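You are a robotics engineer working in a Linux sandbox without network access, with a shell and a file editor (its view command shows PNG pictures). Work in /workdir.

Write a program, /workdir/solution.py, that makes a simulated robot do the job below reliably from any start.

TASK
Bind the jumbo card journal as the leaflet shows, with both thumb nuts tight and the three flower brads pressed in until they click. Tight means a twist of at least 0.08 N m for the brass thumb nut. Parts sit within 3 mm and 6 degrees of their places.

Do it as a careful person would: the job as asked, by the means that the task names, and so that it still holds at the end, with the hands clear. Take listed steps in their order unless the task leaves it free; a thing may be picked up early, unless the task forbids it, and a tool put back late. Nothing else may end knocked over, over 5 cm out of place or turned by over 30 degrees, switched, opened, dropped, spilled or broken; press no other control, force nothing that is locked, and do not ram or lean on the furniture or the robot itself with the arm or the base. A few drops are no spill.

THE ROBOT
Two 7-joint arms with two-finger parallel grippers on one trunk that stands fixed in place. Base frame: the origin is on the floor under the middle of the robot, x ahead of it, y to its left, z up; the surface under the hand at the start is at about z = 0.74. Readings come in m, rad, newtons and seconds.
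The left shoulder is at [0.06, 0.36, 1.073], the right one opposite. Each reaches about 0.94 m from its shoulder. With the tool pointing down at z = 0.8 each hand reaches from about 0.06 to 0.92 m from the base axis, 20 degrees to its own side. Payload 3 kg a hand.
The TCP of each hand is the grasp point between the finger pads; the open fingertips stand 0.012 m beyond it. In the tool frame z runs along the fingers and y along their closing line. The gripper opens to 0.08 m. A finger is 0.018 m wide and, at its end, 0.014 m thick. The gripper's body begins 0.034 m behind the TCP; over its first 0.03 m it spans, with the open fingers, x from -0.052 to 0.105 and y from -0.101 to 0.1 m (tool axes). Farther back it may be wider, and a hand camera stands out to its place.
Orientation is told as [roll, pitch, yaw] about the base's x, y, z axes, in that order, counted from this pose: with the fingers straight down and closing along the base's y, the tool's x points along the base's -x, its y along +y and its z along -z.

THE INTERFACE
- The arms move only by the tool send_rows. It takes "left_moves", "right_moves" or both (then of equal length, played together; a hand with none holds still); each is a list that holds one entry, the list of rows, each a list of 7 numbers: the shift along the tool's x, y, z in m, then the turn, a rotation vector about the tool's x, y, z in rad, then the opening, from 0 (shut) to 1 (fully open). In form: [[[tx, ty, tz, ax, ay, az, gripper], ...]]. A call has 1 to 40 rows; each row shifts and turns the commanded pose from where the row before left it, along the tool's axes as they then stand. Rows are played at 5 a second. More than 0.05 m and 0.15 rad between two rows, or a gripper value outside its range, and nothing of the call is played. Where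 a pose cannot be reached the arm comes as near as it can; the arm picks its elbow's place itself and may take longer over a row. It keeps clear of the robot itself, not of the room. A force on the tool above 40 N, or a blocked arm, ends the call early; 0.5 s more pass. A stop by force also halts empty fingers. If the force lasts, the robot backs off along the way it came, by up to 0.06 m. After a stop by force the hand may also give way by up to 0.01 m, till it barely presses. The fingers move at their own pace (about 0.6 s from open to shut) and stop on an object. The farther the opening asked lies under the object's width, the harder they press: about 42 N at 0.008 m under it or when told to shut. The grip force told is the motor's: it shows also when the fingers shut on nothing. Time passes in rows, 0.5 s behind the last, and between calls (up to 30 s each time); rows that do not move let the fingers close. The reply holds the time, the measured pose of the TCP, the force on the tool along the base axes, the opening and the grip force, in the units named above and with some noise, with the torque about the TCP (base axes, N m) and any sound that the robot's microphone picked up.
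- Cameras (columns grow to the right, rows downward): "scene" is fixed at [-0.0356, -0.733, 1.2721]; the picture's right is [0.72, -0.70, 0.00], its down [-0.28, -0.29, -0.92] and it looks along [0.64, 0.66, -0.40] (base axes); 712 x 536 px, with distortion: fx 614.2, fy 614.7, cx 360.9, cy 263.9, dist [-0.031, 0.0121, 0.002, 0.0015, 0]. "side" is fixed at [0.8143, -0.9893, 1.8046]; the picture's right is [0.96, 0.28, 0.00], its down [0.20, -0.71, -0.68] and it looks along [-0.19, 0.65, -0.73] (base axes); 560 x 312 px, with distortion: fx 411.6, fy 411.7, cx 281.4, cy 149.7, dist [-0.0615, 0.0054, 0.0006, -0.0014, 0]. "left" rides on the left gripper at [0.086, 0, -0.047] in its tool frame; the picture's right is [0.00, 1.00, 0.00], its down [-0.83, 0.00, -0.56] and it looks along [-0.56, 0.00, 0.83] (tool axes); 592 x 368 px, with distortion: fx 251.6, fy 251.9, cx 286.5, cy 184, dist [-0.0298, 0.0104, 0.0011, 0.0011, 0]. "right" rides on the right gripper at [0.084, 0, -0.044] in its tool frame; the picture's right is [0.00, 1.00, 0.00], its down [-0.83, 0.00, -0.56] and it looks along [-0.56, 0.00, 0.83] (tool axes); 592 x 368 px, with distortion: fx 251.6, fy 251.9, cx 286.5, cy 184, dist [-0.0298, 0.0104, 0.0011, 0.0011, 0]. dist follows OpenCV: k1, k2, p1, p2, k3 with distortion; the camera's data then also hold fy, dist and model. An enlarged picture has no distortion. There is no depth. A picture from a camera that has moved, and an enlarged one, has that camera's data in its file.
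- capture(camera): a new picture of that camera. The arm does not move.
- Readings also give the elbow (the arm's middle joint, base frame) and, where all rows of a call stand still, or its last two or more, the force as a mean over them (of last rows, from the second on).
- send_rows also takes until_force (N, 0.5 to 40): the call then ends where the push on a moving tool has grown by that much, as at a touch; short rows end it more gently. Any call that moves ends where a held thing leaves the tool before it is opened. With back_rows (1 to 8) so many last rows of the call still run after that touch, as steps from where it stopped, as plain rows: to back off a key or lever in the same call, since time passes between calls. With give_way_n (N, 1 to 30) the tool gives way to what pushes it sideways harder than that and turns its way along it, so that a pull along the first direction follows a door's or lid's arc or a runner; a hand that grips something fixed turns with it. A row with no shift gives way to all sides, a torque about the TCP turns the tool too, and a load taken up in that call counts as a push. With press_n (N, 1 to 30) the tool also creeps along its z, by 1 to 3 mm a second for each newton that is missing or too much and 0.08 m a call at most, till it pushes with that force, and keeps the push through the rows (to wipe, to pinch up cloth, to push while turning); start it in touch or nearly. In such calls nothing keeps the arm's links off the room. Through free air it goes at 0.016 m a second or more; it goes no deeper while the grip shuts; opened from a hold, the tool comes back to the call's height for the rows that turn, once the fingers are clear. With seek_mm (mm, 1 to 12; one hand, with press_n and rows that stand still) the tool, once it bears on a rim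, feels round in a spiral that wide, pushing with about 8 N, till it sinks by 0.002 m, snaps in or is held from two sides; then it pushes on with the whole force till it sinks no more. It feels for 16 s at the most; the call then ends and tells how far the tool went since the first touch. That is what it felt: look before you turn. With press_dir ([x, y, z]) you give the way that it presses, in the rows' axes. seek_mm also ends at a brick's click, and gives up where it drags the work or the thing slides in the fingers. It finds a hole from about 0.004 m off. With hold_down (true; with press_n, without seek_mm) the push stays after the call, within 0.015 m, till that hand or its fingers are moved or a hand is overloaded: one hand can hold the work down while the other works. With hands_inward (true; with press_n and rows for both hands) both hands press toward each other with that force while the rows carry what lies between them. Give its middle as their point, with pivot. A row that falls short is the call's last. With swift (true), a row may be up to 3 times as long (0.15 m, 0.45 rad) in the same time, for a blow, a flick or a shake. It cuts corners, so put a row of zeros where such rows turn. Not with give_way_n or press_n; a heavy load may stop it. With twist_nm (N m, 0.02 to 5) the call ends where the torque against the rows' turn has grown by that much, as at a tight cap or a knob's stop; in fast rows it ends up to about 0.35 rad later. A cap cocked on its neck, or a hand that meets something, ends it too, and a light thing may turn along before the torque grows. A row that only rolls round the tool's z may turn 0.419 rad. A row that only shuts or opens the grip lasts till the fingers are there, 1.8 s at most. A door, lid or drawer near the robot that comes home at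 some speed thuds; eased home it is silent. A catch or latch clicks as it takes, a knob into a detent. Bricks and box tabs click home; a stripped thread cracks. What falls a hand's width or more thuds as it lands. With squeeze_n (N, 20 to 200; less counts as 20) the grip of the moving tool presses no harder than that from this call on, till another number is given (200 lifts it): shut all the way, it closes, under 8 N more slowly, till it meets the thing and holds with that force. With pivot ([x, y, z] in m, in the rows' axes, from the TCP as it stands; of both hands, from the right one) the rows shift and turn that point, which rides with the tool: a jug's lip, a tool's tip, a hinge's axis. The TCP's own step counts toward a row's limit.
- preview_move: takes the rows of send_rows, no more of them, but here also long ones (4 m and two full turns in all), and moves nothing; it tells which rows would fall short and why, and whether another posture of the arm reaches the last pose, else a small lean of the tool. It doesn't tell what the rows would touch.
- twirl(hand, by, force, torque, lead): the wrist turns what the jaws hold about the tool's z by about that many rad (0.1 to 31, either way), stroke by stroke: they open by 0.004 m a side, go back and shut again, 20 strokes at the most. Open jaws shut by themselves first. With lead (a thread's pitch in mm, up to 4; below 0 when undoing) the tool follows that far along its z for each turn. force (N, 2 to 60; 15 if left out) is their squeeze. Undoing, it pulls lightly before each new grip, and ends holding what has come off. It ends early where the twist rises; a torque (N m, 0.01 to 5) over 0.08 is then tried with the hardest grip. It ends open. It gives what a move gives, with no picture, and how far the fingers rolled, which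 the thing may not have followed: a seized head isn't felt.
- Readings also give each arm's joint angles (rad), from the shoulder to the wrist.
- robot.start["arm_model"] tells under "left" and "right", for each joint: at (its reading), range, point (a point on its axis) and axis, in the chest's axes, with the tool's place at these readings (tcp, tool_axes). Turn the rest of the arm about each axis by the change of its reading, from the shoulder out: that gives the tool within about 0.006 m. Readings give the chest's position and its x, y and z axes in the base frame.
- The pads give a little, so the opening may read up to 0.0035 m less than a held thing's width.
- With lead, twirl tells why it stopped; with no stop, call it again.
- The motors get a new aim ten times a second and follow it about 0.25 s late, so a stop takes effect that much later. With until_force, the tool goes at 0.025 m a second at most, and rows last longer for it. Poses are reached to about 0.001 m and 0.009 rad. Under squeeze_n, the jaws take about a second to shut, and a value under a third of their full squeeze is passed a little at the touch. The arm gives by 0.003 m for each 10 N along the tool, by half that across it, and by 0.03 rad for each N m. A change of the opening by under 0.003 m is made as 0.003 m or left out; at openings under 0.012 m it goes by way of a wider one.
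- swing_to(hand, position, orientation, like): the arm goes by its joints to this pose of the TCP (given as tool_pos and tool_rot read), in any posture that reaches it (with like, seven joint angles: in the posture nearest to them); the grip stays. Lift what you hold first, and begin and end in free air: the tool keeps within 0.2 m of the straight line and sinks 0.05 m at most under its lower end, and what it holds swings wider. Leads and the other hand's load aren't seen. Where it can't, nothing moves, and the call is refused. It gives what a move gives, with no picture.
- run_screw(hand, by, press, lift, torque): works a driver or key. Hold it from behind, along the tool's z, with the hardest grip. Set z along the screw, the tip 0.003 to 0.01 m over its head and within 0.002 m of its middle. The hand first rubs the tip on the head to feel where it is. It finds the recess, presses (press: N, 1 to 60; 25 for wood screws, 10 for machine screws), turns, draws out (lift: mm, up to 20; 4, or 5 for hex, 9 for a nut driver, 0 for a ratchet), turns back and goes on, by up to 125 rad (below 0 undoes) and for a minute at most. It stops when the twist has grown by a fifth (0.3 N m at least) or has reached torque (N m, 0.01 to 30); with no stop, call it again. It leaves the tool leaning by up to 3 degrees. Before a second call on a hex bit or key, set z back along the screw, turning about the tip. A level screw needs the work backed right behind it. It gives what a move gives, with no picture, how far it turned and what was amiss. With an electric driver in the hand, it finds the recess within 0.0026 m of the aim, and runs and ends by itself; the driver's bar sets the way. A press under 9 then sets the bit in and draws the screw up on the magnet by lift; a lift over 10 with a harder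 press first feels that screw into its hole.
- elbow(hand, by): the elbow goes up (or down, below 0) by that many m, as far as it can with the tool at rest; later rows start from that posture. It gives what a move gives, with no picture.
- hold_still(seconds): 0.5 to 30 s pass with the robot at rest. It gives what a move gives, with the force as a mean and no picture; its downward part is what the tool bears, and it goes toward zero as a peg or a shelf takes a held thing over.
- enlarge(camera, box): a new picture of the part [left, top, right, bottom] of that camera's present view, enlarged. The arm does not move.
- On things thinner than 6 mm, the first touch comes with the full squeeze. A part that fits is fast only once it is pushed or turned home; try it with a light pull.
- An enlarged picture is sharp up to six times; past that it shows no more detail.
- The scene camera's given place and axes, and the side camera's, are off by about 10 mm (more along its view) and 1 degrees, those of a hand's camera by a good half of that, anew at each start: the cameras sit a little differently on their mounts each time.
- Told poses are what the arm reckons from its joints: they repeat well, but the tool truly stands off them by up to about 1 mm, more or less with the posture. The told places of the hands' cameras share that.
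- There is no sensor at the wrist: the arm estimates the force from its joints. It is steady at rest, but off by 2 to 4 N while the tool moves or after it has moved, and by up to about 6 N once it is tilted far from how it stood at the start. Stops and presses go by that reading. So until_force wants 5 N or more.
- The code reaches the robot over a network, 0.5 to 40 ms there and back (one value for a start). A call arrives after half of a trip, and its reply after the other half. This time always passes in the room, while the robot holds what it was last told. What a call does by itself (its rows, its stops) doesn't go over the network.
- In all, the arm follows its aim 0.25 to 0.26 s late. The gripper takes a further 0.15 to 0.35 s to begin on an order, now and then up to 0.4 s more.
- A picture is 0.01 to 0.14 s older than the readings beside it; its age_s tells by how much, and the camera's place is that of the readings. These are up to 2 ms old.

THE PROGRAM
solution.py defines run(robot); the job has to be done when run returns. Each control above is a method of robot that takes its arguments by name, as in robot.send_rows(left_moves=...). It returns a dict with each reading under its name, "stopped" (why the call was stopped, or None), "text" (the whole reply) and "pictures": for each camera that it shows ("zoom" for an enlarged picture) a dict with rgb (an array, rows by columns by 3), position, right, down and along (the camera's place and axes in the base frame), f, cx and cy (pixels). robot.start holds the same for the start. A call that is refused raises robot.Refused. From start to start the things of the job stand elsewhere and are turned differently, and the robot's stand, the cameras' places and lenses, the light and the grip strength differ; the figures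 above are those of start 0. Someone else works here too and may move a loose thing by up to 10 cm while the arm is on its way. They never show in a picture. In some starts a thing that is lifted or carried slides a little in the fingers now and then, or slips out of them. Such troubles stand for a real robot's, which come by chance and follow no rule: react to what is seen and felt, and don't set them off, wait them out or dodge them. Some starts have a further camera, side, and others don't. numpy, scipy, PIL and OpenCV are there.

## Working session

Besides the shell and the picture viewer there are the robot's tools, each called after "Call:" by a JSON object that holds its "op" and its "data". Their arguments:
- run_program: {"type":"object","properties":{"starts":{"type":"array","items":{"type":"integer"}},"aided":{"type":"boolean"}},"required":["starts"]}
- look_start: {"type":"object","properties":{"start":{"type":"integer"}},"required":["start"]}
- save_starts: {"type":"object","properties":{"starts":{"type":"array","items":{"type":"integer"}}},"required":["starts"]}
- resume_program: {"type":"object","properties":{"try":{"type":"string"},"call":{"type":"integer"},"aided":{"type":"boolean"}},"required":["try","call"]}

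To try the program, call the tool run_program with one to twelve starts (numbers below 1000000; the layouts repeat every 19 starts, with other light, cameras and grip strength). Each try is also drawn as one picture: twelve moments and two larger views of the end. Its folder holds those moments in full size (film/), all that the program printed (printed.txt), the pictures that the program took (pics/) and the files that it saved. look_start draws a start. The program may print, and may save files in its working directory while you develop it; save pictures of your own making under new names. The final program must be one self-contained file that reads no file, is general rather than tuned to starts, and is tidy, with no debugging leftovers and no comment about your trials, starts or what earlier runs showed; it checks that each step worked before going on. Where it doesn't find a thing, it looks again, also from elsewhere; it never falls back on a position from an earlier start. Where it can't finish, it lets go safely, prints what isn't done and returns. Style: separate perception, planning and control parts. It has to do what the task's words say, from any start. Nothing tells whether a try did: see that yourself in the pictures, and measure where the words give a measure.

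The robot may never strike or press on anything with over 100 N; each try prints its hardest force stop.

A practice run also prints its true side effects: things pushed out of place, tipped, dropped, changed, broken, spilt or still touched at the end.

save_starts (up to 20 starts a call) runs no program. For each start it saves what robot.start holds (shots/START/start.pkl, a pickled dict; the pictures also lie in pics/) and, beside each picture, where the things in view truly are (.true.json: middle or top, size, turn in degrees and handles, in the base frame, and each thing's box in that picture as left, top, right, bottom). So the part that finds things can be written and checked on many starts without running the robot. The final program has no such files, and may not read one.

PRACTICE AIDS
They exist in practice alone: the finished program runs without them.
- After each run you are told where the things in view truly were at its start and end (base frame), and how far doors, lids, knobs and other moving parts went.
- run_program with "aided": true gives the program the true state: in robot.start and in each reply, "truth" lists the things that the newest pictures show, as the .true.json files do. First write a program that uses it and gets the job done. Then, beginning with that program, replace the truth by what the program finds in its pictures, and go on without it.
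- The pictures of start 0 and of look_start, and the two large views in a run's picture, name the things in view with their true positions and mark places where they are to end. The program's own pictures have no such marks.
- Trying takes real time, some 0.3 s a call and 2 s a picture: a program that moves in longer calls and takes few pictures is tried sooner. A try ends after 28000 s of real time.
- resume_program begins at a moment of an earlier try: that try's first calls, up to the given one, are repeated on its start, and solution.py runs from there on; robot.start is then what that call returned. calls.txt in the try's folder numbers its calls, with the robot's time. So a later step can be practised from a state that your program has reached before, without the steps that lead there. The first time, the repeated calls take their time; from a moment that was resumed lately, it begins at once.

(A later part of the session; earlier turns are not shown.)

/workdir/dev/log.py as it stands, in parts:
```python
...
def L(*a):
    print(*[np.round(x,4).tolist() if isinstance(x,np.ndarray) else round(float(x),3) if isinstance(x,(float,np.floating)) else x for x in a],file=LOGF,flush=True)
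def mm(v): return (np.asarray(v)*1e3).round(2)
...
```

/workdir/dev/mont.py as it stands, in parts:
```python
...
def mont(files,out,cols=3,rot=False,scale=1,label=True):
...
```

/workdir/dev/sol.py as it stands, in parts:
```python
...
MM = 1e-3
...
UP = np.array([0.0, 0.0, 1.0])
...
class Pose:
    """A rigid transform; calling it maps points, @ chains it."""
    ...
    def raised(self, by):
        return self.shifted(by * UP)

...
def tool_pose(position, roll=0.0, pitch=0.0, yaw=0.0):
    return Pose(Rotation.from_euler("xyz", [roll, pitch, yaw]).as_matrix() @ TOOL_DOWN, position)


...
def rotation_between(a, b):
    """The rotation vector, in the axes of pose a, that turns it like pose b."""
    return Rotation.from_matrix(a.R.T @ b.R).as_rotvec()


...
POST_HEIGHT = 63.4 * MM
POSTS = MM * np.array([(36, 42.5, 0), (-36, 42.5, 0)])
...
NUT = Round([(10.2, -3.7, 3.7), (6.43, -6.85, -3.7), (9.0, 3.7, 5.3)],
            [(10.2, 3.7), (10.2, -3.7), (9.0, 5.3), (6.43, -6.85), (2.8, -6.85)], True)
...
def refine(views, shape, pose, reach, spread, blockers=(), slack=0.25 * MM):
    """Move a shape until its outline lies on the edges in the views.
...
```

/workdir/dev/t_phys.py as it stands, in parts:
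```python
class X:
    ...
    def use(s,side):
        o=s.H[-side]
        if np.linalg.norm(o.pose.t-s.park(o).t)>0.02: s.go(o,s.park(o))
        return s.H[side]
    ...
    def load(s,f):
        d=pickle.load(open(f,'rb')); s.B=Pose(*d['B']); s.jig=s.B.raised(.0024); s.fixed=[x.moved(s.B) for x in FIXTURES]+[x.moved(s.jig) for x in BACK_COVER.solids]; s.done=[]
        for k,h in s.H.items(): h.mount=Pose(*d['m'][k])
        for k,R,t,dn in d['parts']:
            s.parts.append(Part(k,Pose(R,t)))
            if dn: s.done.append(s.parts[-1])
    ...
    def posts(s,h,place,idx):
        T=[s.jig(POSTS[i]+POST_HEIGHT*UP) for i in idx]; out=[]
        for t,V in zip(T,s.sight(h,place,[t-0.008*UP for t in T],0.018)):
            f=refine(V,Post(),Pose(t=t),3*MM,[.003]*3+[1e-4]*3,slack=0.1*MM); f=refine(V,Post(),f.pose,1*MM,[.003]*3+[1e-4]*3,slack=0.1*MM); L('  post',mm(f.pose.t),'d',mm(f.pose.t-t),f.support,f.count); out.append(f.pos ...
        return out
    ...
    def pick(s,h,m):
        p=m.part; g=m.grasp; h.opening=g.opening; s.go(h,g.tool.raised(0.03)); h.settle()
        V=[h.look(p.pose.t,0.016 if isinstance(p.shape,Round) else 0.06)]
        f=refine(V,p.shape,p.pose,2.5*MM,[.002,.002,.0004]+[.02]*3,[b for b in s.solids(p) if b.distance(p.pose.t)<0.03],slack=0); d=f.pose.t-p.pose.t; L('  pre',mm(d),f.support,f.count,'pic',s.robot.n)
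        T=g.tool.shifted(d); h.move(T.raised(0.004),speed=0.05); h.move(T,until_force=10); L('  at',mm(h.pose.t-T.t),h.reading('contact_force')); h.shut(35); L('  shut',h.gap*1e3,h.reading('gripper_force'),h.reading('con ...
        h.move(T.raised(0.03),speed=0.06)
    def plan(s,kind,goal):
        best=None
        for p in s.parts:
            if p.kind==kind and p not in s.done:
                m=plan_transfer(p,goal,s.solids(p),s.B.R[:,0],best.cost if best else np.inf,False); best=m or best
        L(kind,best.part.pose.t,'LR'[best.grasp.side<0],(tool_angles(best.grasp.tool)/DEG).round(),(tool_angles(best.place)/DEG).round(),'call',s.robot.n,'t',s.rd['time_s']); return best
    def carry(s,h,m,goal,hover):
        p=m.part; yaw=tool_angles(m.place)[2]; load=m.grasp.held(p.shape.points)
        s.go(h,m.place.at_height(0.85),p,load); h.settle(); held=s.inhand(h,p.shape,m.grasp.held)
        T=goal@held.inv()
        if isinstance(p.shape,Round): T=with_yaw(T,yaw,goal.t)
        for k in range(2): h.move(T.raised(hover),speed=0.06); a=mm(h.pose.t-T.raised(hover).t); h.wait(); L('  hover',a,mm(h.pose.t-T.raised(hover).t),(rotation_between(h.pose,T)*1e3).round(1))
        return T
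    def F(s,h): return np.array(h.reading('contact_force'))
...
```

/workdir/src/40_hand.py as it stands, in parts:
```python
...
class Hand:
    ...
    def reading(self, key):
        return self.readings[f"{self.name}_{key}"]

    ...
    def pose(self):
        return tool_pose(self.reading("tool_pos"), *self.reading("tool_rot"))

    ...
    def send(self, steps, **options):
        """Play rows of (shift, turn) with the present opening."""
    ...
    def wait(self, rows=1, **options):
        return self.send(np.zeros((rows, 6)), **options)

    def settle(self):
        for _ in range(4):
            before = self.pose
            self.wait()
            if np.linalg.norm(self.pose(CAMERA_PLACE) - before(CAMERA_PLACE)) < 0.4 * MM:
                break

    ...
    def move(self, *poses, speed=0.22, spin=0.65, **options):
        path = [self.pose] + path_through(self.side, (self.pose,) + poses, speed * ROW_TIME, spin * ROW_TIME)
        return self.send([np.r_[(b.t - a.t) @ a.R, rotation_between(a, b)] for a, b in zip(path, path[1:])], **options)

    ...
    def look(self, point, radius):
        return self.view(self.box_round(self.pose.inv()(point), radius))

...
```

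```bash
cd /workdir && cat src/30_paths.py src/32_grasps.py src/40_hand.py
```

```text
# ----------------------------------------------------------------------------
# Planning: reach, routes and viewpoints
# ----------------------------------------------------------------------------

LONGEST_STRETCH = 0.712
WIDEST_WRIST_TURN = 2.6
TRAVEL_Z = 0.85
PALM_MARGIN = 4 * MM


def bearing(side, point):
    """The direction from that side's shoulder to a point."""
    return float(np.arctan2(point[1] - side * SHOULDER[1], point[0] - SHOULDER[0]))


def wrist_turn(side, pose):
    """How far the last joint is from the middle of its range."""
    return wrap(tool_angles(pose)[2] - bearing(side, pose.t) + side * np.pi / 4)


def stretch(side, pose):
    """The distance from the shoulder to the wrist."""
    to_shoulder = SHOULDER * (1, side, 1) - (pose.t - 0.207 * pose.axis)
    along = to_shoulder @ pose.axis
    return np.hypot(along, np.linalg.norm(to_shoulder - along * pose.axis) - 0.088)


def strain(side, pose):
    """A cost that grows near the arm's limits and is infinite beyond them."""
    length, twist = stretch(side, pose), abs(wrist_turn(side, pose))
    if length > LONGEST_STRETCH or twist > WIDEST_WRIST_TURN:
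        return np.inf
    return (max(length - 0.685, 0) / 0.02) ** 2 + 0.08 * twist ** 2


def hand_clearance(solids, pose, gap, enough, shifts=np.zeros((1, 3))):
    """How far the hand is from the solids, for each shift of its pose."""
    fingers = clearance(solids, pose(finger_points(gap)) + shifts[:, None], enough)
    palm = clearance(solids, pose(PALM_POINTS) + shifts[:, None], enough + PALM_MARGIN)
    return np.minimum(fingers, palm - PALM_MARGIN)


def path_through(side, poses, step, turn_step):
    """Poses along straight lines through the given ones, easing in and out and keeping the wrist within its range."""
    knots = np.array([np.r_[pose.t, tool_angles(pose)] for pose in poses])
    knots[:, 5] = [wrist_turn(side, pose) + bearing(side, pose.t) - side * np.pi / 4 for pose in poses]
    change = np.diff(knots, axis=0)
    lengths = np.maximum(np.linalg.norm(change[:, :3], axis=1) / step, np.linalg.norm(change[:, 3:], axis=1) / turn_step)
    marks = np.r_[0, np.cumsum(lengths + 1e-9)]
    count = int(np.ceil(marks[-1]))
    shares = np.r_[0.5, np.ones(count - 1), 0.5, 0.15] if count > 1 else np.ones(1)
    times = marks[-1] * np.cumsum(shares) / shares.sum()
    return [tool_pose(knot[:3], *knot[3:]) for knot in zip(*[np.interp(times, marks, column) for column in knots.T])]


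def plan_route(side, start, end, solids, gap, load=None):
    """Waypoints that rise from the start, cross over everything and come straight down on the end.

    load holds the points of a carried part in the tool frame. If no route is quite free, the best one is given.
    """
    def room(waypoints):
        least = 0.01
        for pose in path_through(side, waypoints, 0.015, 0.12):
            if strain(side, pose) == np.inf and stretch(side, pose) > stretch(side, start) + MM:
                return -1.0
            least = min(least, hand_clearance(solids, pose, round(gap, 3), 0.01)[0])
            if load is not None:
                least = min(least, clearance(solids, pose(load), 0.01))
        return least

    def drawn_in(pose):
        away = (pose.t - SHOULDER * (1, side, 1)) * (1, 1, 0)
        return pose.shifted(-unit(away) * max(np.linalg.norm(away) - 0.58, 0))

    routes = []
    for z in TRAVEL_Z + np.array([0, 0.04, 0.08]):
        first, last = (pose.at_height(max(pose.t[2], z)) for pose in (start, end))
        for waypoints in ([first, last], [first, drawn_in(first), drawn_in(last), last]):
            routes.append((room(waypoints), waypoints + [end]))
            if routes[-1][0] >= 0.006:
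                return routes[-1][1]
    return max(routes, key=lambda route: route[0])[1]


def plan_viewpoints(side, mount, target, solids, count, distance=0.16, used=()):
    """Tool poses from which the camera sees the target from well spread directions, unlike the used ones."""
    candidates = []
    for yaw, pitch, sideways, forward, further in product((0, -0.6, 0.6, -1.2, 1.2, -1.8, 1.8), (0, -0.3, -0.55, 0.3),
                                                          (0, -0.6, 0.6), (-0.45, -0.1, 0.25), (0, 0.05, 0.12)):
        tool = tool_pose((0, 0, 0), 0, pitch, bearing(side, target) + yaw)
        ray = tool.R @ mount.R @ unit((sideways, forward, 1))
        tool = tool.shifted(target - (distance + further) * ray - tool(mount.t))
        cost = strain(side, tool) + 0.7 * abs(yaw) + abs(pitch) + 10 * further + 5 * max(ray[2] + 0.65, 0)
        if cost < np.inf:
            candidates.append((cost, ray, tool))
    rays, chosen = [unit(target - eye) for eye in used], []

    def merit(candidate):
        cost, ray, tool = candidate
        sameness = sum(max(0.8 - angle_between(ray, other), 0) for other in rays)
        return -cost - 4 * sameness - (np.linalg.norm(tool.R - chosen[-1].R) if chosen else 0)

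    while candidates and len(chosen) < count:
        candidates.sort(key=merit)
        while candidates:
            _, ray, tool = candidates.pop()
            if tool.t[2] > BOARD_Z + 0.06 and hand_clearance(solids, tool, FULL_GAP, 0.02)[0] > 0.019 \
                    and in_sight(solids, tool(mount.t), target - 0.012 * ray):
                rays.append(ray)
                chosen.append(tool)
                break
    return chosen


# ----------------------------------------------------------------------------
# Planning: grasps and places
# ----------------------------------------------------------------------------

FINGER_MARGIN = 1.3 * MM
LEANS = DEG * np.array([0, -7, 7, -14, 14, -21, 21, -27, 28, 36, 44])
GRIP_SPOTS = MM * grid_points([0, -2, 2, -4, 4, -5.5, 5.5], [0], np.arange(3, 12.1, 0.75))
YAW_CHOICES = (0, -0.4, 0.4, -0.8, 0.8, -1.2, 1.2, -1.6, 1.6, -2.1, 2.1, -2.6, 2.6, np.pi)
RELEASE_PLAY = 8 * MM
REGRASP_COST = 4.0

Grasp = namedtuple("Grasp", "side tool held width opening cost")
Transfer = namedtuple("Transfer", "part grasp place final cost")


def right_way_up(part):
    if part.shape.reversible and part.pose.axis[2] < 0:
        return Pose(frame_about(-part.pose.axis), part.pose.t)
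    return part.pose


def contact_lengths(half_height, axis):
    """For each grip spot, the length of a handle's side that lies well within the pads; axis is in the tool frame."""
    points = GRIP_SPOTS[:, None] + np.linspace(-half_height, half_height, 15)[:, None] * axis
    beyond = np.abs(points[..., ::2] - (0, 3 * MM)) - (4.5 * MM, 4.8 * MM)
    depth = 4 * MM - np.linalg.norm(np.maximum(beyond, 0), axis=-1)
    return 2 * half_height * np.clip(depth / (2.5 * MM), 0, 1).mean(1)


def grasp_attitudes(part, along):
    """Orientations of the tool in which its jaws meet the part squarely, each with the part's width."""
    pose = right_way_up(part)
    for y, width in part.shape.jaw_lines(pose, along):
        if abs(y[2]) > 0.27:
            continue
        down = unit(y[2] * y - UP)
        in_line = np.arctan2(np.cross(pose.axis, down) @ y, -pose.axis @ down)
        for lean in np.r_[LEANS, [in_line] if 2 * DEG < abs(in_line) < LEANS.max() else []]:
            z = turn(lean * y) @ down
            yield np.column_stack([np.cross(y, z), y, z]), width


def fit_grasp(side, part, attitude, width, solids):
    """The firmest grasp in this attitude that keeps the hand clear of everything, if there is one."""
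    pose, handle = right_way_up(part), part.shape.handle
    tool = Pose(attitude, pose(handle.pose.t))
    contact = contact_lengths(handle.half[2], pose.axis @ attitude)
    costs = 4 * (1 - contact / (2 * handle.half[2])) ** 2 + 100 * np.abs(GRIP_SPOTS[:, 0]) - 20 * GRIP_SPOTS[:, 2]
    order = np.array([k for k in np.argsort(costs) if contact[k] > 2.2 * MM])
    shifts = -GRIP_SPOTS @ attitude.T
    for batch in np.array_split(order, [6, 24]):
        batch = batch[hand_clearance(solids, tool, round(width, 3), 2 * MM, shifts[batch]) >= FINGER_MARGIN]
        for play in (14 * MM, 8 * MM, 4 * MM) if len(batch) else ():
            opening = round(width + play, 3)
            free = batch[hand_clearance(solids + part.solids, tool, opening, 2 * MM, shifts[batch]) >= FINGER_MARGIN]
            if len(free):
                tool = tool.shifted(shifts[free[0]])
                return Grasp(side, tool, tool.inv() @ pose, width, opening, costs[free[0]] + 3 * MM / play)
    return None


def with_yaw(tool, yaw, about):
    return tool.turned((yaw - tool_angles(tool)[2]) * UP, about)


def place_choices(side, shape, held, goal):
    """Tool poses in reach that bring a held part to its goal, with their costs, the easiest first."""
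    tool = goal @ held.inv()
    if isinstance(shape, Card):
        choices = [(strain(side, tool) + 0.4 * (1 - held.R[0, 1]), tool)]
    else:
        tools = [(abs(yaw), with_yaw(tool, bearing(side, goal.t) + yaw, goal.t)) for yaw in YAW_CHOICES]
        choices = [(strain(side, tool) + 0.3 * yaw, tool) for yaw, tool in tools]
    return sorted((choice for choice in choices if choice[0] < np.inf), key=lambda choice: choice[0])


def plan_place(side, shape, held, width, goal, solids):
    for cost, tool in place_choices(side, shape, held, goal):
        if hand_clearance(solids, tool.raised(2 * MM), round(width + RELEASE_PLAY, 3), 2 * MM)[0] > 0:
            return cost, tool
    return np.inf, None


def free_spots(shape, solids):
    """Level places within reach of both hands that have room for the part and the fingers, the handiest first."""
    radius = np.linalg.norm(shape.points, axis=1).max() + (0.015 if isinstance(shape, Card) else 0.045)
    disc = drum(radius / MM, 0, 0).surface(0.012)
    spots = []
    for z in (TABLE_Z, BOARD_Z):
        centres = grid_points(np.arange(0.39, 0.7, 0.025), np.arange(-0.25, 0.26, 0.025), [z])
        borne = clearance(solids, (centres[:, None] + disc[::7])[..., None, :], 0.005).max(1) < 0.003
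        clear = np.min([clearance(solids, centres[:, None] + disc + h * UP, 0.008) for h in (0.008, 0.02)], axis=0) > 0.0065
        spots.extend(centres[borne & clear])
    return sorted(spots, key=lambda spot: np.hypot(spot[0] - 0.52, 0.5 * spot[1]))[::3][:8]


def righting(shape, held):
    """The tool's attitude for setting a held part down as nearly upright as the table allows, and the tilt left."""
    axis = -held.axis if shape.reversible and held.axis[2] > 0 else held.axis
    needed = np.arctan2(axis[0], -axis[2])
    pitch = np.clip(needed, -25 * DEG, 43 * DEG)
    return tool_pose((0, 0, 0), 0, pitch, 0), abs(needed - pitch)


def plan_set_down(side, shape, held, width, spots, solids):
    """A tool pose that sets a held part down on one of the spots, to be taken anew."""
    attitude, _ = righting(shape, held)
    gap = round(width + RELEASE_PLAY, 3)
    middle = attitude(held.t)
    lowest = min((attitude @ held)(shape.points)[:, 2].min() - 0.5 * MM, attitude(finger_points(gap))[:, 2].min() - MM)
    for spot, yaw in product(spots, YAW_CHOICES[:9]):
        tool = with_yaw(attitude.shifted(spot - (middle[0], middle[1], lowest)), bearing(side, spot) + yaw, spot)
        if strain(side, tool) < 1 and hand_clearance(solids, tool.raised(MM), gap, 2 * MM)[0] > 0:
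            return tool
    return None


def plan_transfer(part, goal, solids, along, bound=np.inf, regrasp=True):
    """The best way to take the part to its goal or, failing that, to a spot from which that will be easier."""
    shape, pose = part.shape, right_way_up(part)
    easy_lean, widest_lean = DEG * np.array({BEAD: (16, 30), BRAD: (14, 30), NUT: (5, 22)}.get(shape, (10, 22)))
    options = []
    for (attitude, width), side in product(grasp_attitudes(part, along), (-1, 1)):
        tool = Pose(attitude, pose(shape.handle.pose.t) - 8 * MM * attitude[:, 2])
        effort = strain(side, tool) + 3 * (1 + attitude[2, 2]) + 4 * abs(attitude[2, 1])
        if effort == np.inf:
            continue
        held = tool.inv() @ pose
        lean = angle_between(held.axis, -UP)
        if lean < widest_lean:
            for cost, _ in place_choices(side, shape, held, goal)[:1]:
                options.append((effort + (lean / easy_lean) ** 2, cost, True, side, attitude, width))
        if regrasp:
            options.append((effort + REGRASP_COST + 12 * righting(shape, held)[1], 0, False, side, attitude, width))
    best, spots = None, None
    for cost, least_more, final, side, attitude, width in sorted(options, key=lambda option: option[0] + option[1]):
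        if cost + least_more >= bound:
            break
        grasp = fit_grasp(side, part, attitude, width, solids)
        if grasp is None or strain(side, grasp.tool) == np.inf:
            continue
        if final:
            more, place = plan_place(side, shape, grasp.held, width, goal, solids)
        else:
            spots = free_spots(shape, solids) if spots is None else spots
            more, place = 0, plan_set_down(side, shape, grasp.held, width, spots, solids)
        if place is not None and cost + grasp.cost + more < bound:
            best = Transfer(part, grasp, place, final, cost + grasp.cost + more)
            bound = best.cost - 0.3
    return best


# ----------------------------------------------------------------------------
# Control: one arm with its gripper and camera
# ----------------------------------------------------------------------------

ROW_TIME = 0.2


class Hand:
    """Moves one arm from its measured pose to wanted poses and takes pictures with its camera."""

    def __init__(self, robot, name, readings):
        self.robot, self.name, self.readings = robot, name, readings
        self.side = 1 if name == "left" else -1
        self.mount = nominal_mount()
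        self.opening = self.gap
        self.lens = robot.capture(camera=name)["pictures"][name]

    def reading(self, key):
        return self.readings[f"{self.name}_{key}"]

    @property
    def pose(self):
        return tool_pose(self.reading("tool_pos"), *self.reading("tool_rot"))

    @property
    def gap(self):
        return float(self.reading("finger_gap"))

    def send(self, steps, **options):
        """Play rows of (shift, turn) with the present opening."""
        grip = float(np.clip(self.opening / FULL_GAP, 0, 1))
        rows = [[float(value) for value in step] + [grip] for step in steps]
        for first in range(0, len(rows), 40):
            reply = self.robot.send_rows(**{f"{self.name}_moves": [rows[first:first + 40]]}, **options)
            self.readings.update(reply)
            if reply["stopped"]:
                break
        return reply

    def wait(self, rows=1, **options):
        return self.send(np.zeros((rows, 6)), **options)

    def settle(self):
        for _ in range(4):
            before = self.pose
            self.wait()
            if np.linalg.norm(self.pose(CAMERA_PLACE) - before(CAMERA_PLACE)) < 0.4 * MM:
                break

    def open_to(self, gap):
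        self.opening = gap
        return self.wait(2)

    def shut(self, squeeze):
        self.opening = 0.0
        return self.wait(3, squeeze_n=squeeze)

    def move(self, *poses, speed=0.22, spin=0.65, **options):
        path = [self.pose] + path_through(self.side, (self.pose,) + poses, speed * ROW_TIME, spin * ROW_TIME)
        return self.send([np.r_[(b.t - a.t) @ a.R, rotation_between(a, b)] for a, b in zip(path, path[1:])], **options)

    def picture(self, box):
        return self.robot.enlarge(camera=self.name, box=[int(round(edge)) for edge in box])["pictures"]["zoom"]

    def box_round(self, point, radius):
        """The part of the camera's picture that shows a ball given in the tool frame."""
        x, y, depth = self.mount.inv()(point)
        depth = max(depth, 0.02)
        size = np.array(self.lens["rgb"].shape[1::-1], float)
        ray = np.array([x, y]) / depth
        r2 = min(ray @ ray, 2.0)
        k1, k2 = self.lens.get("dist", (0, 0))[:2]
        middle = [self.lens["cx"], self.lens["cy"]] + self.lens["f"] * ray * (1 + k1 * r2 + k2 * r2 * r2)
        half = size * np.clip(self.lens["f"] * radius / depth * np.hypot(1, ray[1]) / size[1], 1 / 12, 0.5)
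        middle = np.clip(middle, half, size - half)
        return np.r_[middle - half, middle + half]

    def view(self, box):
        return View(self.picture(box), self.pose, self.mount, self.gap)

    def look(self, point, radius):
        return self.view(self.box_round(self.pose.inv()(point), radius))

    def look_in_hand(self, point, radius):
        """A view of a point given in the tool frame, with the tool frame as its world."""
        return View(self.picture(self.box_round(point, radius)), Pose(), self.mount, self.gap)

    def pad_views(self):
        return [PadView(self.picture(self.box_round(pad_corners(side).mean(0), 0.019)), side) for side in (-1, 1)]
```

```bash
cd /workdir && cat dev/t_phys.py dev/t_run1.py dev/log.py dev/build.sh; tail -3 runs/011_start0/calls.txt
```

```text
class X:
    def __init__(s,robot):
        s.robot=robot=Spy(robot); s.rd=dict(robot.start); s.H={k:Hand(robot,n,s.rd) for k,n in((1,'left'),(-1,'right'))}; s.parts=[]; s.fixed=[]; s.cur=None
    def park(s,h): return tool_pose([0.45,h.side*0.5,1.0],0,0,h.side*0.3)
    def solids(s,but=None): return s.fixed+[x for p in s.parts if p is not but for x in p.solids]
    def go(s,h,T,but=None,load=None): return h.move(*plan_route(h.side,h.pose,T,s.solids(but),h.gap,load))
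    def use(s,side):
        o=s.H[-side]
        if np.linalg.norm(o.pose.t-s.park(o).t)>0.02: s.go(o,s.park(o))
        return s.H[side]
    def setup(s):
        for h in s.H.values():
            pv=h.pad_views(); h.move(s.park(h)); pv+=h.pad_views(); h.mount=calibrate_mount(pv).pose
        G=[]
        for cx,pitch in ((0.5,0.45),(0.65,0.0)):
            for h in s.H.values():
                T=tool_pose([0,0,0],0,pitch,0); h.move(T.shifted(np.array([cx,h.side*0.22,1.11])-T(CAMERA_PLACE))); h.wait(1)
                G.append([h.view([i*184,j*124,i*184+224,j*124+140]) for j in range(2) for i in range(3)])
        P=Plan(G); s.B=B=P.find_board(); s.jig=jig=B.raised(.0024)
        hide=[LEAFLET.moved(B),BACK_COVER.sheet.moved(jig)]; s.fixed=[x.moved(B) for x in FIXTURES]+[x.moved(jig) for x in BACK_COVER.solids]
        s.parts=[Part(k,P.find_card(k,hide).pose) for k in CARD_HUES]
        S=[(p,r) for p,r in P.find_spots(s.solids()) if in_sight(hide+[q.solids[0] for q in s.parts],OVERHEAD,p-0.03*UP,0.0)][:15]
        for p,r in sorted(S,key=lambda q:-q[0][1]):
            h=s.use(1 if p[1]>0.05 else -1); V=[]
            for T in plan_viewpoints(h.side,h.mount,p,s.solids(),3): s.go(h,T); h.settle(); V.append(h.look(p,0.026))
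            part=recognise(V,p,[b for b in s.solids() if b.distance(p)<0.03]); L('found',p,part and part.kind)
            if part: s.parts.append(part)
        s.done=[]
    def save(s,n):
        pickle.dump(dict(m={k:(h.mount.R,h.mount.t) for k,h in s.H.items()},B=(s.B.R,s.B.t),parts=[(p.kind,p.pose.R,p.pose.t,p in s.done) for p in s.parts]),open(f'state_{n}.pkl','wb')); L('SAVED',n,'call',s.robot.n)
    def load(s,f):
        d=pickle.load(open(f,'rb')); s.B=Pose(*d['B']); s.jig=s.B.raised(.0024); s.fixed=[x.moved(s.B) for x in FIXTURES]+[x.moved(s.jig) for x in BACK_COVER.solids]; s.done=[]
        for k,h in s.H.items(): h.mount=Pose(*d['m'][k])
        for k,R,t,dn in d['parts']:
            s.parts.append(Part(k,Pose(R,t)))
            if dn: s.done.append(s.parts[-1])
    def sight(s,h,place,targets,radius):
        V=[[] for _ in targets]; top=max(t[2] for t in targets); yaw=tool_angles(place)[2]
        for sh in ((0.03,0.045),(0.03,-0.045),(0,0)):
            for back in (0,.01,.02,.03,.04,.06):
                T=place.shifted(turn(yaw*UP)@np.r_[sh,0]-back*turn(bearing(h.side,place.t)*UP)[:,0]).at_height(max(top+0.035,0.85))
                if strain(h.side,T)<np.inf: break
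            s.go(h,T); h.settle()
            for v,t in zip(V,targets): v.append(h.look(t,radius))
        return V
    def posts(s,h,place,idx):
        T=[s.jig(POSTS[i]+POST_HEIGHT*UP) for i in idx]; out=[]
        for t,V in zip(T,s.sight(h,place,[t-0.008*UP for t in T],0.018)):
            f=refine(V,Post(),Pose(t=t),3*MM,[.003]*3+[1e-4]*3,slack=0.1*MM); f=refine(V,Post(),f.pose,1*MM,[.003]*3+[1e-4]*3,slack=0.1*MM); L('  post',mm(f.pose.t),'d',mm(f.pose.t-t),f.support,f.count); out.append(f.pose.t)
        return out
    def inhand(s,h,shape,held):
        V=[h.look_in_hand(held.t,0.016)] if isinstance(shape,Round) else [h.look_in_hand(held(p),0.035) for p in list(POSTS)+[np.zeros(3)]]
        f=refine(V,shape,held,1.5*MM,[.002,.0005,.002,.02,.1,.02],slack=0); d=rotation_between(held,f.pose)
        L('  inhand',mm(f.pose.t),'d',mm(f.pose.t-held.t),'rot',(held.R@d/DEG).round(1),f.support,f.count,'gap',h.gap*1e3,'pic',s.robot.n); return f.pose
    def pick(s,h,m):
        p=m.part; g=m.grasp; h.opening=g.opening; s.go(h,g.tool.raised(0.03)); h.settle()
        V=[h.look(p.pose.t,0.016 if isinstance(p.shape,Round) else 0.06)]
        f=refine(V,p.shape,p.pose,2.5*MM,[.002,.002,.0004]+[.02]*3,[b for b in s.solids(p) if b.distance(p.pose.t)<0.03],slack=0); d=f.pose.t-p.pose.t; L('  pre',mm(d),f.support,f.count,'pic',s.robot.n)
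        T=g.tool.shifted(d); h.move(T.raised(0.004),speed=0.05); h.move(T,until_force=10); L('  at',mm(h.pose.t-T.t),h.reading('contact_force')); h.shut(35); L('  shut',h.gap*1e3,h.reading('gripper_force'),h.reading('contact_force'))
        h.move(T.raised(0.03),speed=0.06)
    def plan(s,kind,goal):
        best=None
        for p in s.parts:
            if p.kind==kind and p not in s.done:
                m=plan_transfer(p,goal,s.solids(p),s.B.R[:,0],best.cost if best else np.inf,False); best=m or best
        L(kind,best.part.pose.t,'LR'[best.grasp.side<0],(tool_angles(best.grasp.tool)/DEG).round(),(tool_angles(best.place)/DEG).round(),'call',s.robot.n,'t',s.rd['time_s']); return best
    def carry(s,h,m,goal,hover):
        p=m.part; yaw=tool_angles(m.place)[2]; load=m.grasp.held(p.shape.points)
        s.go(h,m.place.at_height(0.85),p,load); h.settle(); held=s.inhand(h,p.shape,m.grasp.held)
        T=goal@held.inv()
        if isinstance(p.shape,Round): T=with_yaw(T,yaw,goal.t)
        for k in range(2): h.move(T.raised(hover),speed=0.06); a=mm(h.pose.t-T.raised(hover).t); h.wait(); L('  hover',a,mm(h.pose.t-T.raised(hover).t),(rotation_between(h.pose,T)*1e3).round(1))
        return T
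    def F(s,h): return np.array(h.reading('contact_force'))
    def bead(s,kind,i,level):
        z=max(level+0.0045,POST_HEIGHT-0.032); m=s.plan(kind,s.jig@Pose(t=POSTS[i]+z*UP)); h=s.use(m.grasp.side); h.opening=0.06
        tip,=s.posts(h,m.place,[i]); s.pick(h,m); goal=Pose(t=tip+(z-POST_HEIGHT+0.0005)*UP)
        T=s.carry(h,m,goal,POST_HEIGHT-z+0.0075); f0=s.F(h); r=h.move(T,until_force=10); L('  down',mm(h.pose.t-T.t),s.F(h)-f0)
        h.open_to(0.024); h.move(h.pose.at_height(0.85),speed=0.1); m.part.pose=Pose(t=tip+(level+0.0045-POST_HEIGHT)*UP); s.done.append(m.part)
        f=refine([h.look(m.part.pose.t,0.02)],BEAD,m.part.pose,2*MM,[.0004,.0004,.003]+[.03]*3,slack=0); L('  seat',mm(f.pose.t-m.part.pose.t),f.support,'pic',s.robot.n)
    def card(s,kind,level):
        m=s.plan(kind,s.jig.raised(level)); h=s.use(m.grasp.side); h.opening=0.08; a,b=s.posts(h,m.place,[0,1]); s.pick(h,m)
        goal=flat_pose((a+b)/2,np.arctan2(*(a-b)[1::-1]))@Pose(t=-POSTS.mean(0)+(level-POST_HEIGHT)*UP)
        T=s.carry(h,m,goal,POST_HEIGHT-level+0.006); f0=s.F(h); r=h.move(T,until_force=10); L('  down',mm(h.pose.t-T.t),s.F(h)-f0)
        r=h.move(T.raised(-0.0015),until_force=10,speed=.005); L('  down2',mm(h.pose.t-T.t),s.F(h)-f0)
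        h.open_to(m.grasp.width+0.01); h.move(h.pose.at_height(0.87),speed=0.1); m.part.pose=goal; s.done.append(m.part)
        f=refine([h.look(goal.t,0.08)],m.part.shape,goal,2*MM,[.001,.001,.003]+[.03]*3,slack=0); L('  seat',mm(f.pose.t-goal.t),f.pose.axis,f.support,'pic',s.robot.n)
def run(robot):
    s=X(robot); s.setup(); s.save(0); level=0
    try:
        for n,(b,c) in enumerate((('brown','green page'),('white','pink page'),('brown','yellow page'),('white','blue page'),('brown','front cover'))):
            for i in (0,1): s.bead(b+' bead',i,level)
            level+=0.009+SHAPES[c].foot; s.card(c,level); s.save(n+1)
    except Exception: L(traceback.format_exc())
import pickle,time as _time,traceback
LOGF=None
def L(*a):
    print(*[np.round(x,4).tolist() if isinstance(x,np.ndarray) else round(float(x),3) if isinstance(x,(float,np.floating)) else x for x in a],file=LOGF,flush=True)
def mm(v): return (np.asarray(v)*1e3).round(2)
class Spy:
    def __init__(s,robot):
        global LOGF
        LOGF=open('log.txt','w'); s.r=robot; s.n=0; s.last=robot.start; s.truth=robot.start.get('truth')
    def __getattr__(s,k):
        f=getattr(s.r,k)
        if k in('start','Refused'): return f
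        def g(**kw):
            s.n+=1; r=f(**kw)
            if r.get('truth'): s.truth=r['truth']
            if k not in('enlarge','capture','preview_move'):
                extra={q:v for q,v in r.items() if not q.startswith(('left','right','chest')) and q not in('text','pictures','truth','time_s') and v}
                if extra or k!='send_rows': L('   #',s.n,k,{q:v for q,v in kw.items() if 'moves' not in q},'t',r.get('time_s'),extra)
                s.last=r
            return r
        return g
#!/bin/bash
cd /workdir; cat src/*.py "$@" > solution.py; cp solution.py dev/sol.py
667 690.5 s send_rows
668 692.1 s send_rows
669 692.1 s enlarge
```

View /workdir/runs/011_start0/film.png

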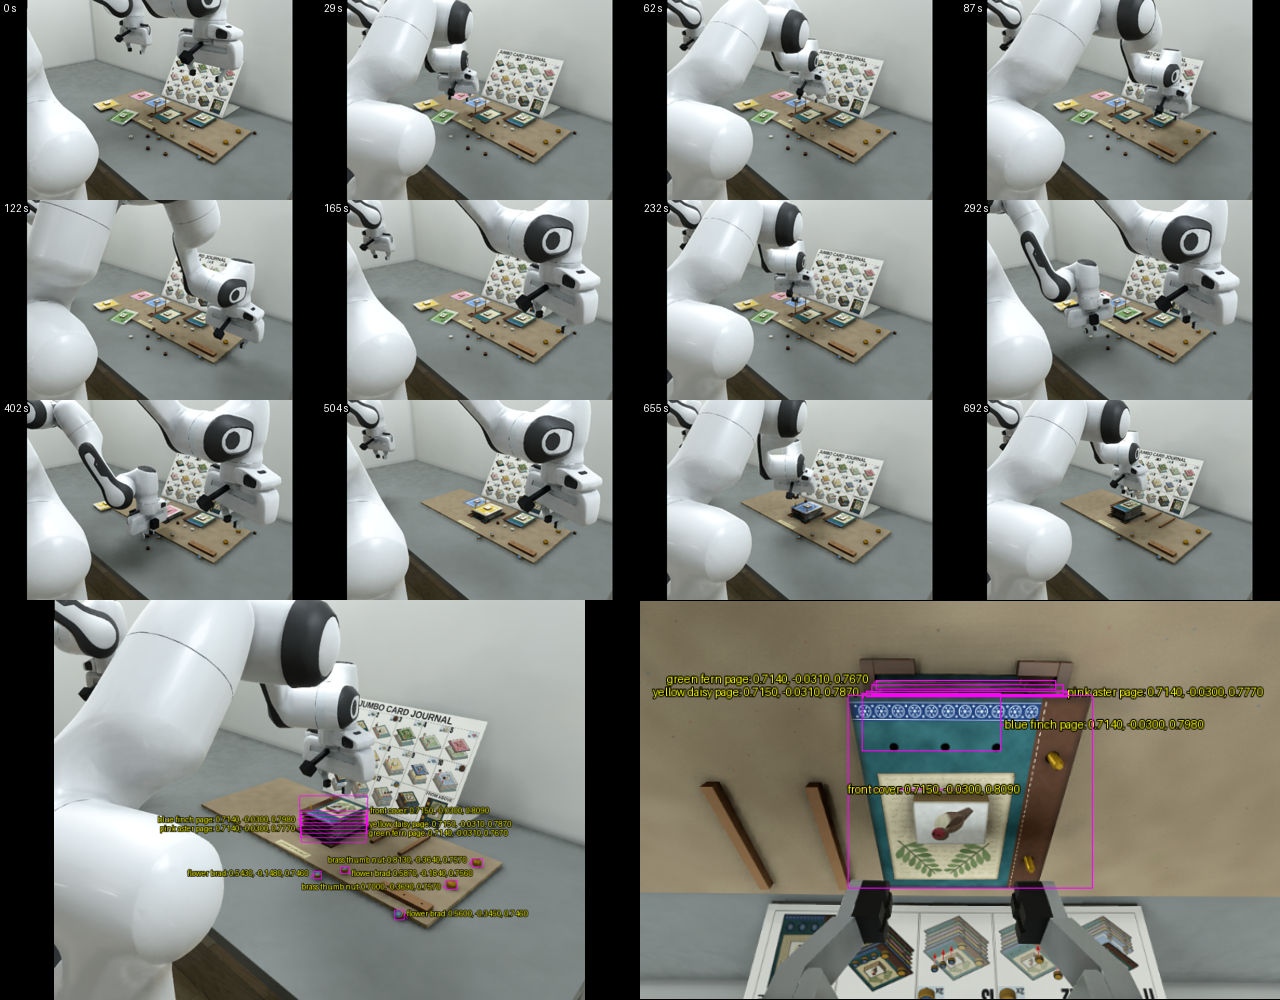

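```bash
cd /workdir && ls runs/011_start0/pics | awk 'NR%40==0' | head -20; ls runs/011_start0/pics | wc -l; cat dev/mont.py; sed -n 338,352p runs/011_start0/calls.txt
```

```text
021_zoom.png
056_zoom.png
129_zoom.png
202_zoom.png
299_zoom.png
390_zoom.png
476_zoom.png
562_zoom.png
645_zoom.png
396
import sys,cv2,numpy as np
def mont(files,out,cols=3,rot=False,scale=1,label=True):
    ims=[]
    for f in files:
        im=cv2.imread(f) if isinstance(f,str) else f
        if rot: im=im[::-1,::-1].copy()
        if ims and im.shape!=ims0: im=cv2.resize(im,ims0[1::-1])
        ims0=im.shape
        if scale!=1: im=cv2.resize(im,None,fx=scale,fy=scale,interpolation=cv2.INTER_AREA if scale<1 else cv2.INTER_CUBIC)
        if label and isinstance(f,str): cv2.putText(im,f.split('/')[-1][:-4],(3,14),0,0.5,(0,255,255),1)
        ims.append(im)
    while len(ims)%cols: ims.append(ims[0]*0)
    cv2.imwrite(out,np.vstack([np.hstack(ims[i:i+cols]) for i in range(0,len(ims),cols)]))
if __name__=='__main__':
    import argparse
    a=argparse.ArgumentParser();a.add_argument('files',nargs='+');a.add_argument('-o',default='/workdir/pics/m.png');a.add_argument('-c',type=int,default=3);a.add_argument('-r',action='store_true');a.add_argument('-s',type=float,default=1)
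    a=a.parse_args();mont(a.files,a.o,a.c,a.r,a.s)
338 338.2 s send_rows
339 339.0 s send_rows
340 339.0 s enlarge
341 340.3 s send_rows
342 341.0 s send_rows
343 341.7 s send_rows
344 342.4 s send_rows
345 344.1 s send_rows
346 345.4 s send_rows
347 346.8 s send_rows
348 346.8 s enlarge
349 350.5 s send_rows
350 354.6 s send_rows
351 355.3 s send_rows
352 355.3 s enlarge
```

```bash
cd /workdir && cd runs/011_start0/pics && python3 /workdir/dev/mont.py 340_zoom.png 348_zoom.png 319_zoom.png 353_zoom.png 385_zoom.png 669_zoom.png -c 3 -r -s 0.75
```

```text
[ WARN:0@0.065] global loadsave.cpp:275 findDecoder imread_('340_zoom.png'): can't open/read file: check file path/integrity
Traceback (most recent call last):
  File "/workdir/dev/mont.py", line 17, in <module>
    a=a.parse_args();mont(a.files,a.o,a.c,a.r,a.s)
                     ~~~~^^^^^^^^^^^^^^^^^^^^^^^^^
  File "/workdir/dev/mont.py", line 6, in mont
    if rot: im=im[::-1,::-1].copy()
               ~~^^^^^^^^^^^
TypeError: 'NoneType' object is not subscriptable
```

View /workdir/pics/m.png

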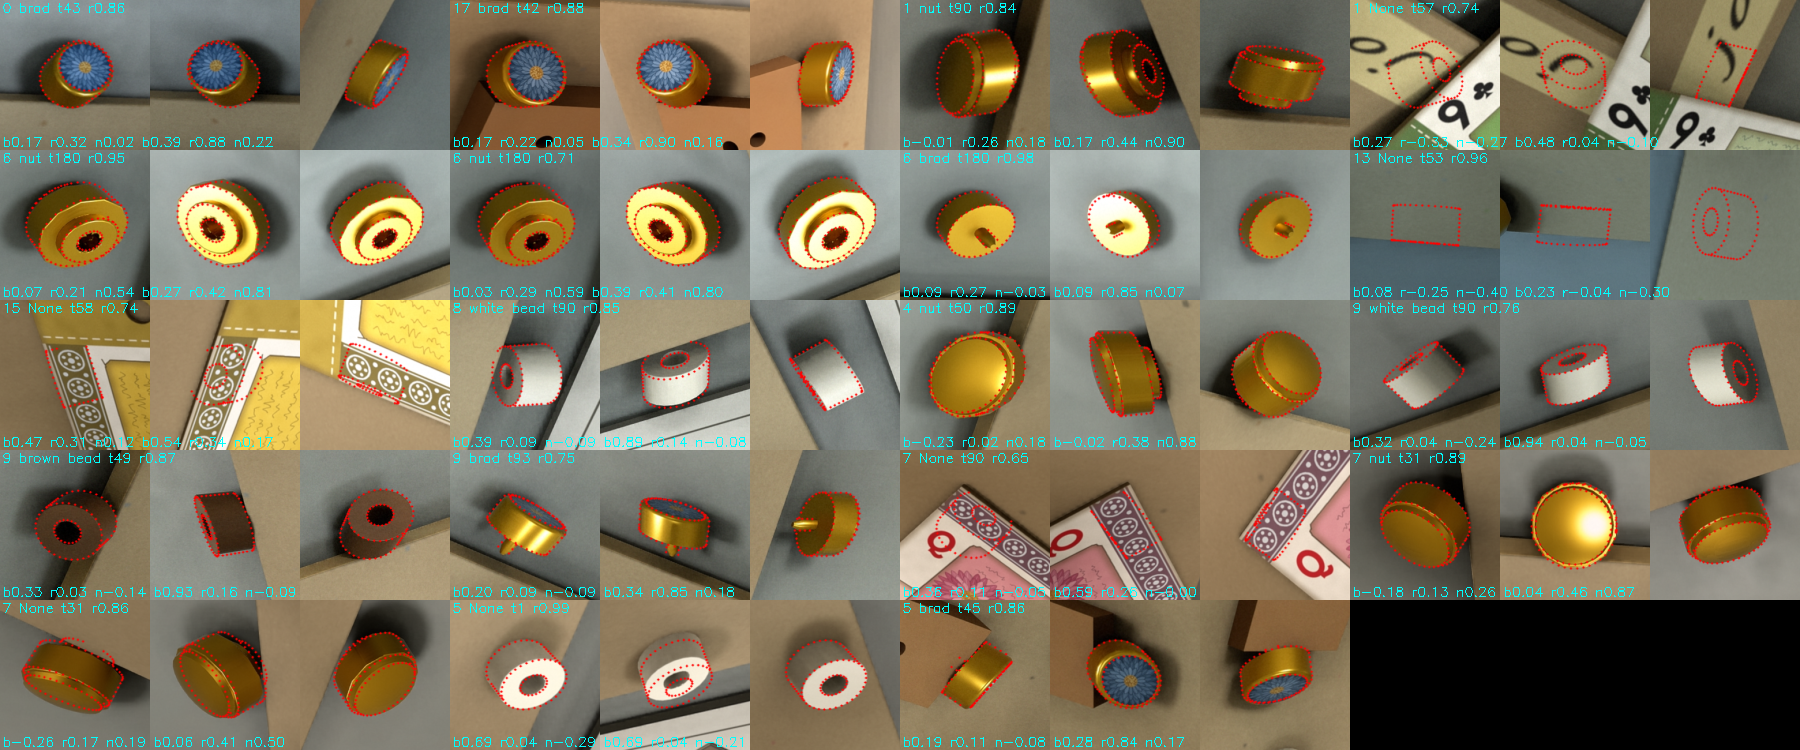

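```bash
cd /workdir/runs/011_start0/pics && ls *.png | tr '\n' ' ' | sed 's/_zoom.png//g' | cut -c1-2500
```

```text
000_left.png 000_right.png 000_scene.png 000_side.png 001_left.png 002_right.png 003 004 006 007 008 009 011 012 016 017 018 019 020 021 024 025 026 027 028 029 033 034 035 036 037 038 041 042 043 044 045 046 052 056 059 063 066 070 073 077 080 084 087 091 094 099 103 107 111 115 118 122 125 129 132 136 139 143 147 151 155 160 163 167 170 175 178 181 185 188 191 195 199 202 206 210 214 220 224 228 232 240 249 255 259 262 266 274 283 289 290 294 295 299 300 303 312 313 314 324 328 331 334 338 345 354 358 363 366 369 376 385 389 390 394 395 400 401 404 412 413 414 424 427 430 433 436 444 452 458 461 464 468 476 484 489 490 493 494 497 498 503 511 512 513 522 528 531 534 537 545 554 558 562 565 568 576 585 589 590 595 596 599 600 603 612 613 614 623 627 631 634 637 645 653 656 660 664 668 676 684 687 688 691 692 696 697 700 707 708 709 719 
```

```bash
cd /workdir && cat > dev/pic.py <<'E'
"""usage: pic.py RUNDIR call [call ...] [-c cols] [-s scale]: montage of the pictures taken at those calls -> pics/m.png"""
import sys,glob,argparse,cv2,os
sys.path.insert(0,'/workdir/dev'); from mont import mont
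def table(run):
    calls=[int(l.split()[0]) for l in open(run+'/calls.txt') if l.split() and l.split()[0].isdigit() and l.split()[-1] in('enlarge','capture')]
    pics=sorted((f for f in glob.glob(run+'/pics/*.png') if not os.path.basename(f).startswith('000_')),key=lambda f:int(os.path.basename(f).split('_')[0]))
    return dict(zip(calls[::-1],pics[::-1])),calls
if __name__=='__main__':
    a=argparse.ArgumentParser();a.add_argument('run');a.add_argument('calls',nargs='+');a.add_argument('-c',type=int,default=3);a.add_argument('-s',type=float,default=0.75);a.add_argument('-b',type=int,default=0)
    a=a.parse_args(); run=glob.glob('/workdir/runs/'+a.run)[0]; T,calls=table(run); ims=[]; want=[]
    for c in a.calls:
        if '-' in c: lo,hi=map(int,c.split('-')); want+=[k for k in calls if lo+a.b<=k<=hi+a.b]
        else: want.append(int(c)+a.b)
    for c in want:
        im=cv2.resize(cv2.imread(T[c])[::-1,::-1],(592,368)); im=cv2.resize(im,None,fx=a.s,fy=a.s,interpolation=cv2.INTER_AREA); cv2.putText(im,str(c-a.b),(3,14),0,0.5,(0,255,255),1); ims.append(im)
    mont(ims,'/workdir/pics/m.png',a.c)
E
python3 dev/pic.py 011_start0 340 348 319 353 385 669
```

```text
(no output)
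```

View /workdir/pics/m.png

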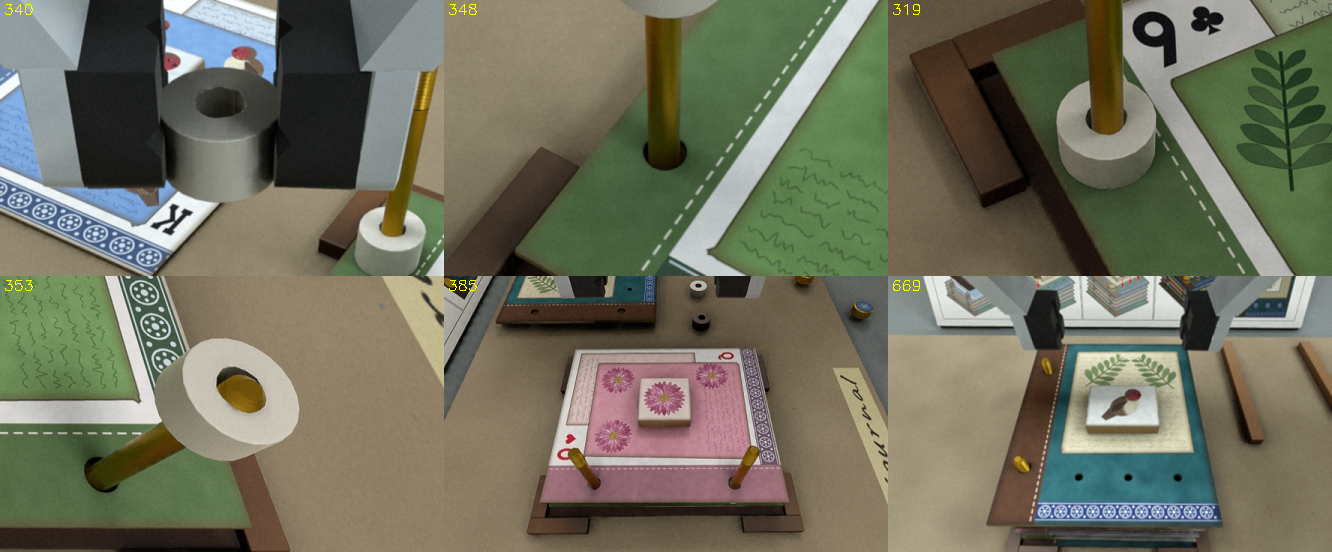

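```bash
cd /workdir
cat > dev/t_run2.py <<'E'
def run(robot):
    s=X(robot); s.load('/workdir/runs/011_start0/state_5.pkl')
    try:
        h=s.H[-1]; h.move(tool_pose([0.6,-0.2,0.9],0,0,0.5)); h.settle()
        for ax,d,n in((0,0.25e-3,10),(1,0.25e-3,10),(2,0.25e-3,8),(4,0.003,7),(5,0.003,7)):
            P0=h.pose
            for k in range(n):
                st=np.zeros(6); st[ax]=d; h.send([st]); L('step',ax,k+1,mm((h.pose.t-P0.t)@P0.R),(rotation_between(P0,h.pose)*1e3).round(1),mm(h.pose.t),h.reading('tool_rot'))
        i=0; m=s.plan('nut',s.jig@Pose(t=POSTS[i]+(POST_HEIGHT-0.003)*UP)); h=s.use(m.grasp.side); h.opening=0.06
        tip,=s.posts(h,m.place,[i]); s.pick(h,m); goal=Pose(t=tip+NUT.foot*UP)
        T=s.carry(h,m,goal,0.003); f0=s.F(h)
        for k in range(12):
            r=h.move(T.raised(0.001-0.001*k),until_force=8); h.wait(2); L('  down',k,mm(h.pose.t-T.t),s.F(h)-f0)
            if r['stopped'] or abs((s.F(h)-f0)[2])>4: break
        h.look(tip,0.02)
        for k in range(3):
            r=s.robot.twirl(hand=h.name,by=6.28,force=15,lead=0.8); s.rd.update(r); L(r['text'] if k==0 else r['text'][:300]); h.opening=h.gap
            f=refine([h.look(tip,0.02)],NUT,Pose(t=h.pose(m.grasp.held.t)),2*MM,[.0004,.0004,.003]+[.03]*3,slack=0); L('  nut',mm(f.pose.t-goal.t),f.pose.axis,f.support,'hand',mm(h.pose.t-T.t),s.F(h)-f0,'pic',s.robot.n)
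            L([ (q) for q in s.robot.truth if 'nut' in str(q)][:2])
    except Exception: L(traceback.format_exc())
E
dev/build.sh dev/log.py dev/t_phys.py dev/t_run2.py
```

```text
(no output)
```

Call:
{"op": "resume_program", "data": {"try": "011_start0", "call": 669, "aided": true}}

```text
start 0: the program ran to its end; ended at 860 s after 95 calls; force stops 0; side effects: none; picture: runs/012_start0/film.png
truly, at the start (base frame, m): brown spacer bead middle [0.685, -0.13, 0.754], turned -90.0 degrees; brown spacer bead middle [0.57, -0.091, 0.754], turned -130.0 degrees; green fern page middle [0.549, 0.11, 0.753], turned -78.0 degrees; white spacer bead middle [0.685, -0.214, 0.754], turned -90.0 degrees; white spacer bead middle [0.605, -0.029, 0.754], turned -178.0 degrees; pink aster page middle [0.787, 0.25, 0.755], turned -90.0 degrees; brown spacer bead middle [0.871, -0.413, 0.744], turned 63.0 degrees; brown spacer bead middle [0.523, -0.102, 0.744], turned 71.0 degrees; yellow daisy page middle [0.572, 0.282, 0.755], turned 83.0 degrees; white spacer bead middle [0.685, -0.172, 0.754], turned -90.0 degrees; white spacer bead middle [0.467, -0.059, 0.744], turned -45.0 degrees; blue finch page middle [0.787, 0.115, 0.755], turned -90.0 degrees; brown spacer bead middle [0.464, -0.167, 0.744], turned 93.0 degrees; brown spacer bead middle [0.487, -0.24, 0.744], turned 51.0 degrees; front cover middle [0.787, -0.18, 0.764], turned -90.0 degrees; brass thumb nut middle [0.813, -0.364, 0.757], turned 95.0 degrees
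truly, at the end (base frame, m): brown spacer bead middle [0.751, 0.012, 0.799], turned -133.0 degrees; green fern page middle [0.714, -0.031, 0.767], turned -90.0 degrees; pink aster page middle [0.714, -0.03, 0.777], turned -90.0 degrees; brown spacer bead middle [0.679, 0.013, 0.799], turned 79.0 degrees; yellow daisy page middle [0.715, -0.031, 0.787], turned -90.0 degrees; white spacer bead middle [0.679, 0.012, 0.788], turned -124.0 degrees; blue finch page middle [0.714, -0.03, 0.798], turned -90.0 degrees; front cover middle [0.715, -0.03, 0.809], turned -90.0 degrees; brass thumb nut middle [0.813, -0.364, 0.757], turned 95.0 degrees; brass thumb nut middle [0.751, 0.012, 0.817], turned -83.0 degrees; flower brad middle [0.559, -0.345, 0.746], turned 173.0 degrees; flower brad middle [0.587, -0.184, 0.756], turned 139.0 degrees; flower brad middle [0.543, -0.148, 0.746], turned 82.0 degrees; back cover with posts middle [0.715, -0.03, 0.783], turned -90.0 degrees; journal project board middle [0.715, -0.03, 0.75], turned -90.0 degrees; journal leaflet middle [0.985, -0.03, 0.873], turned -90.0 degrees
```

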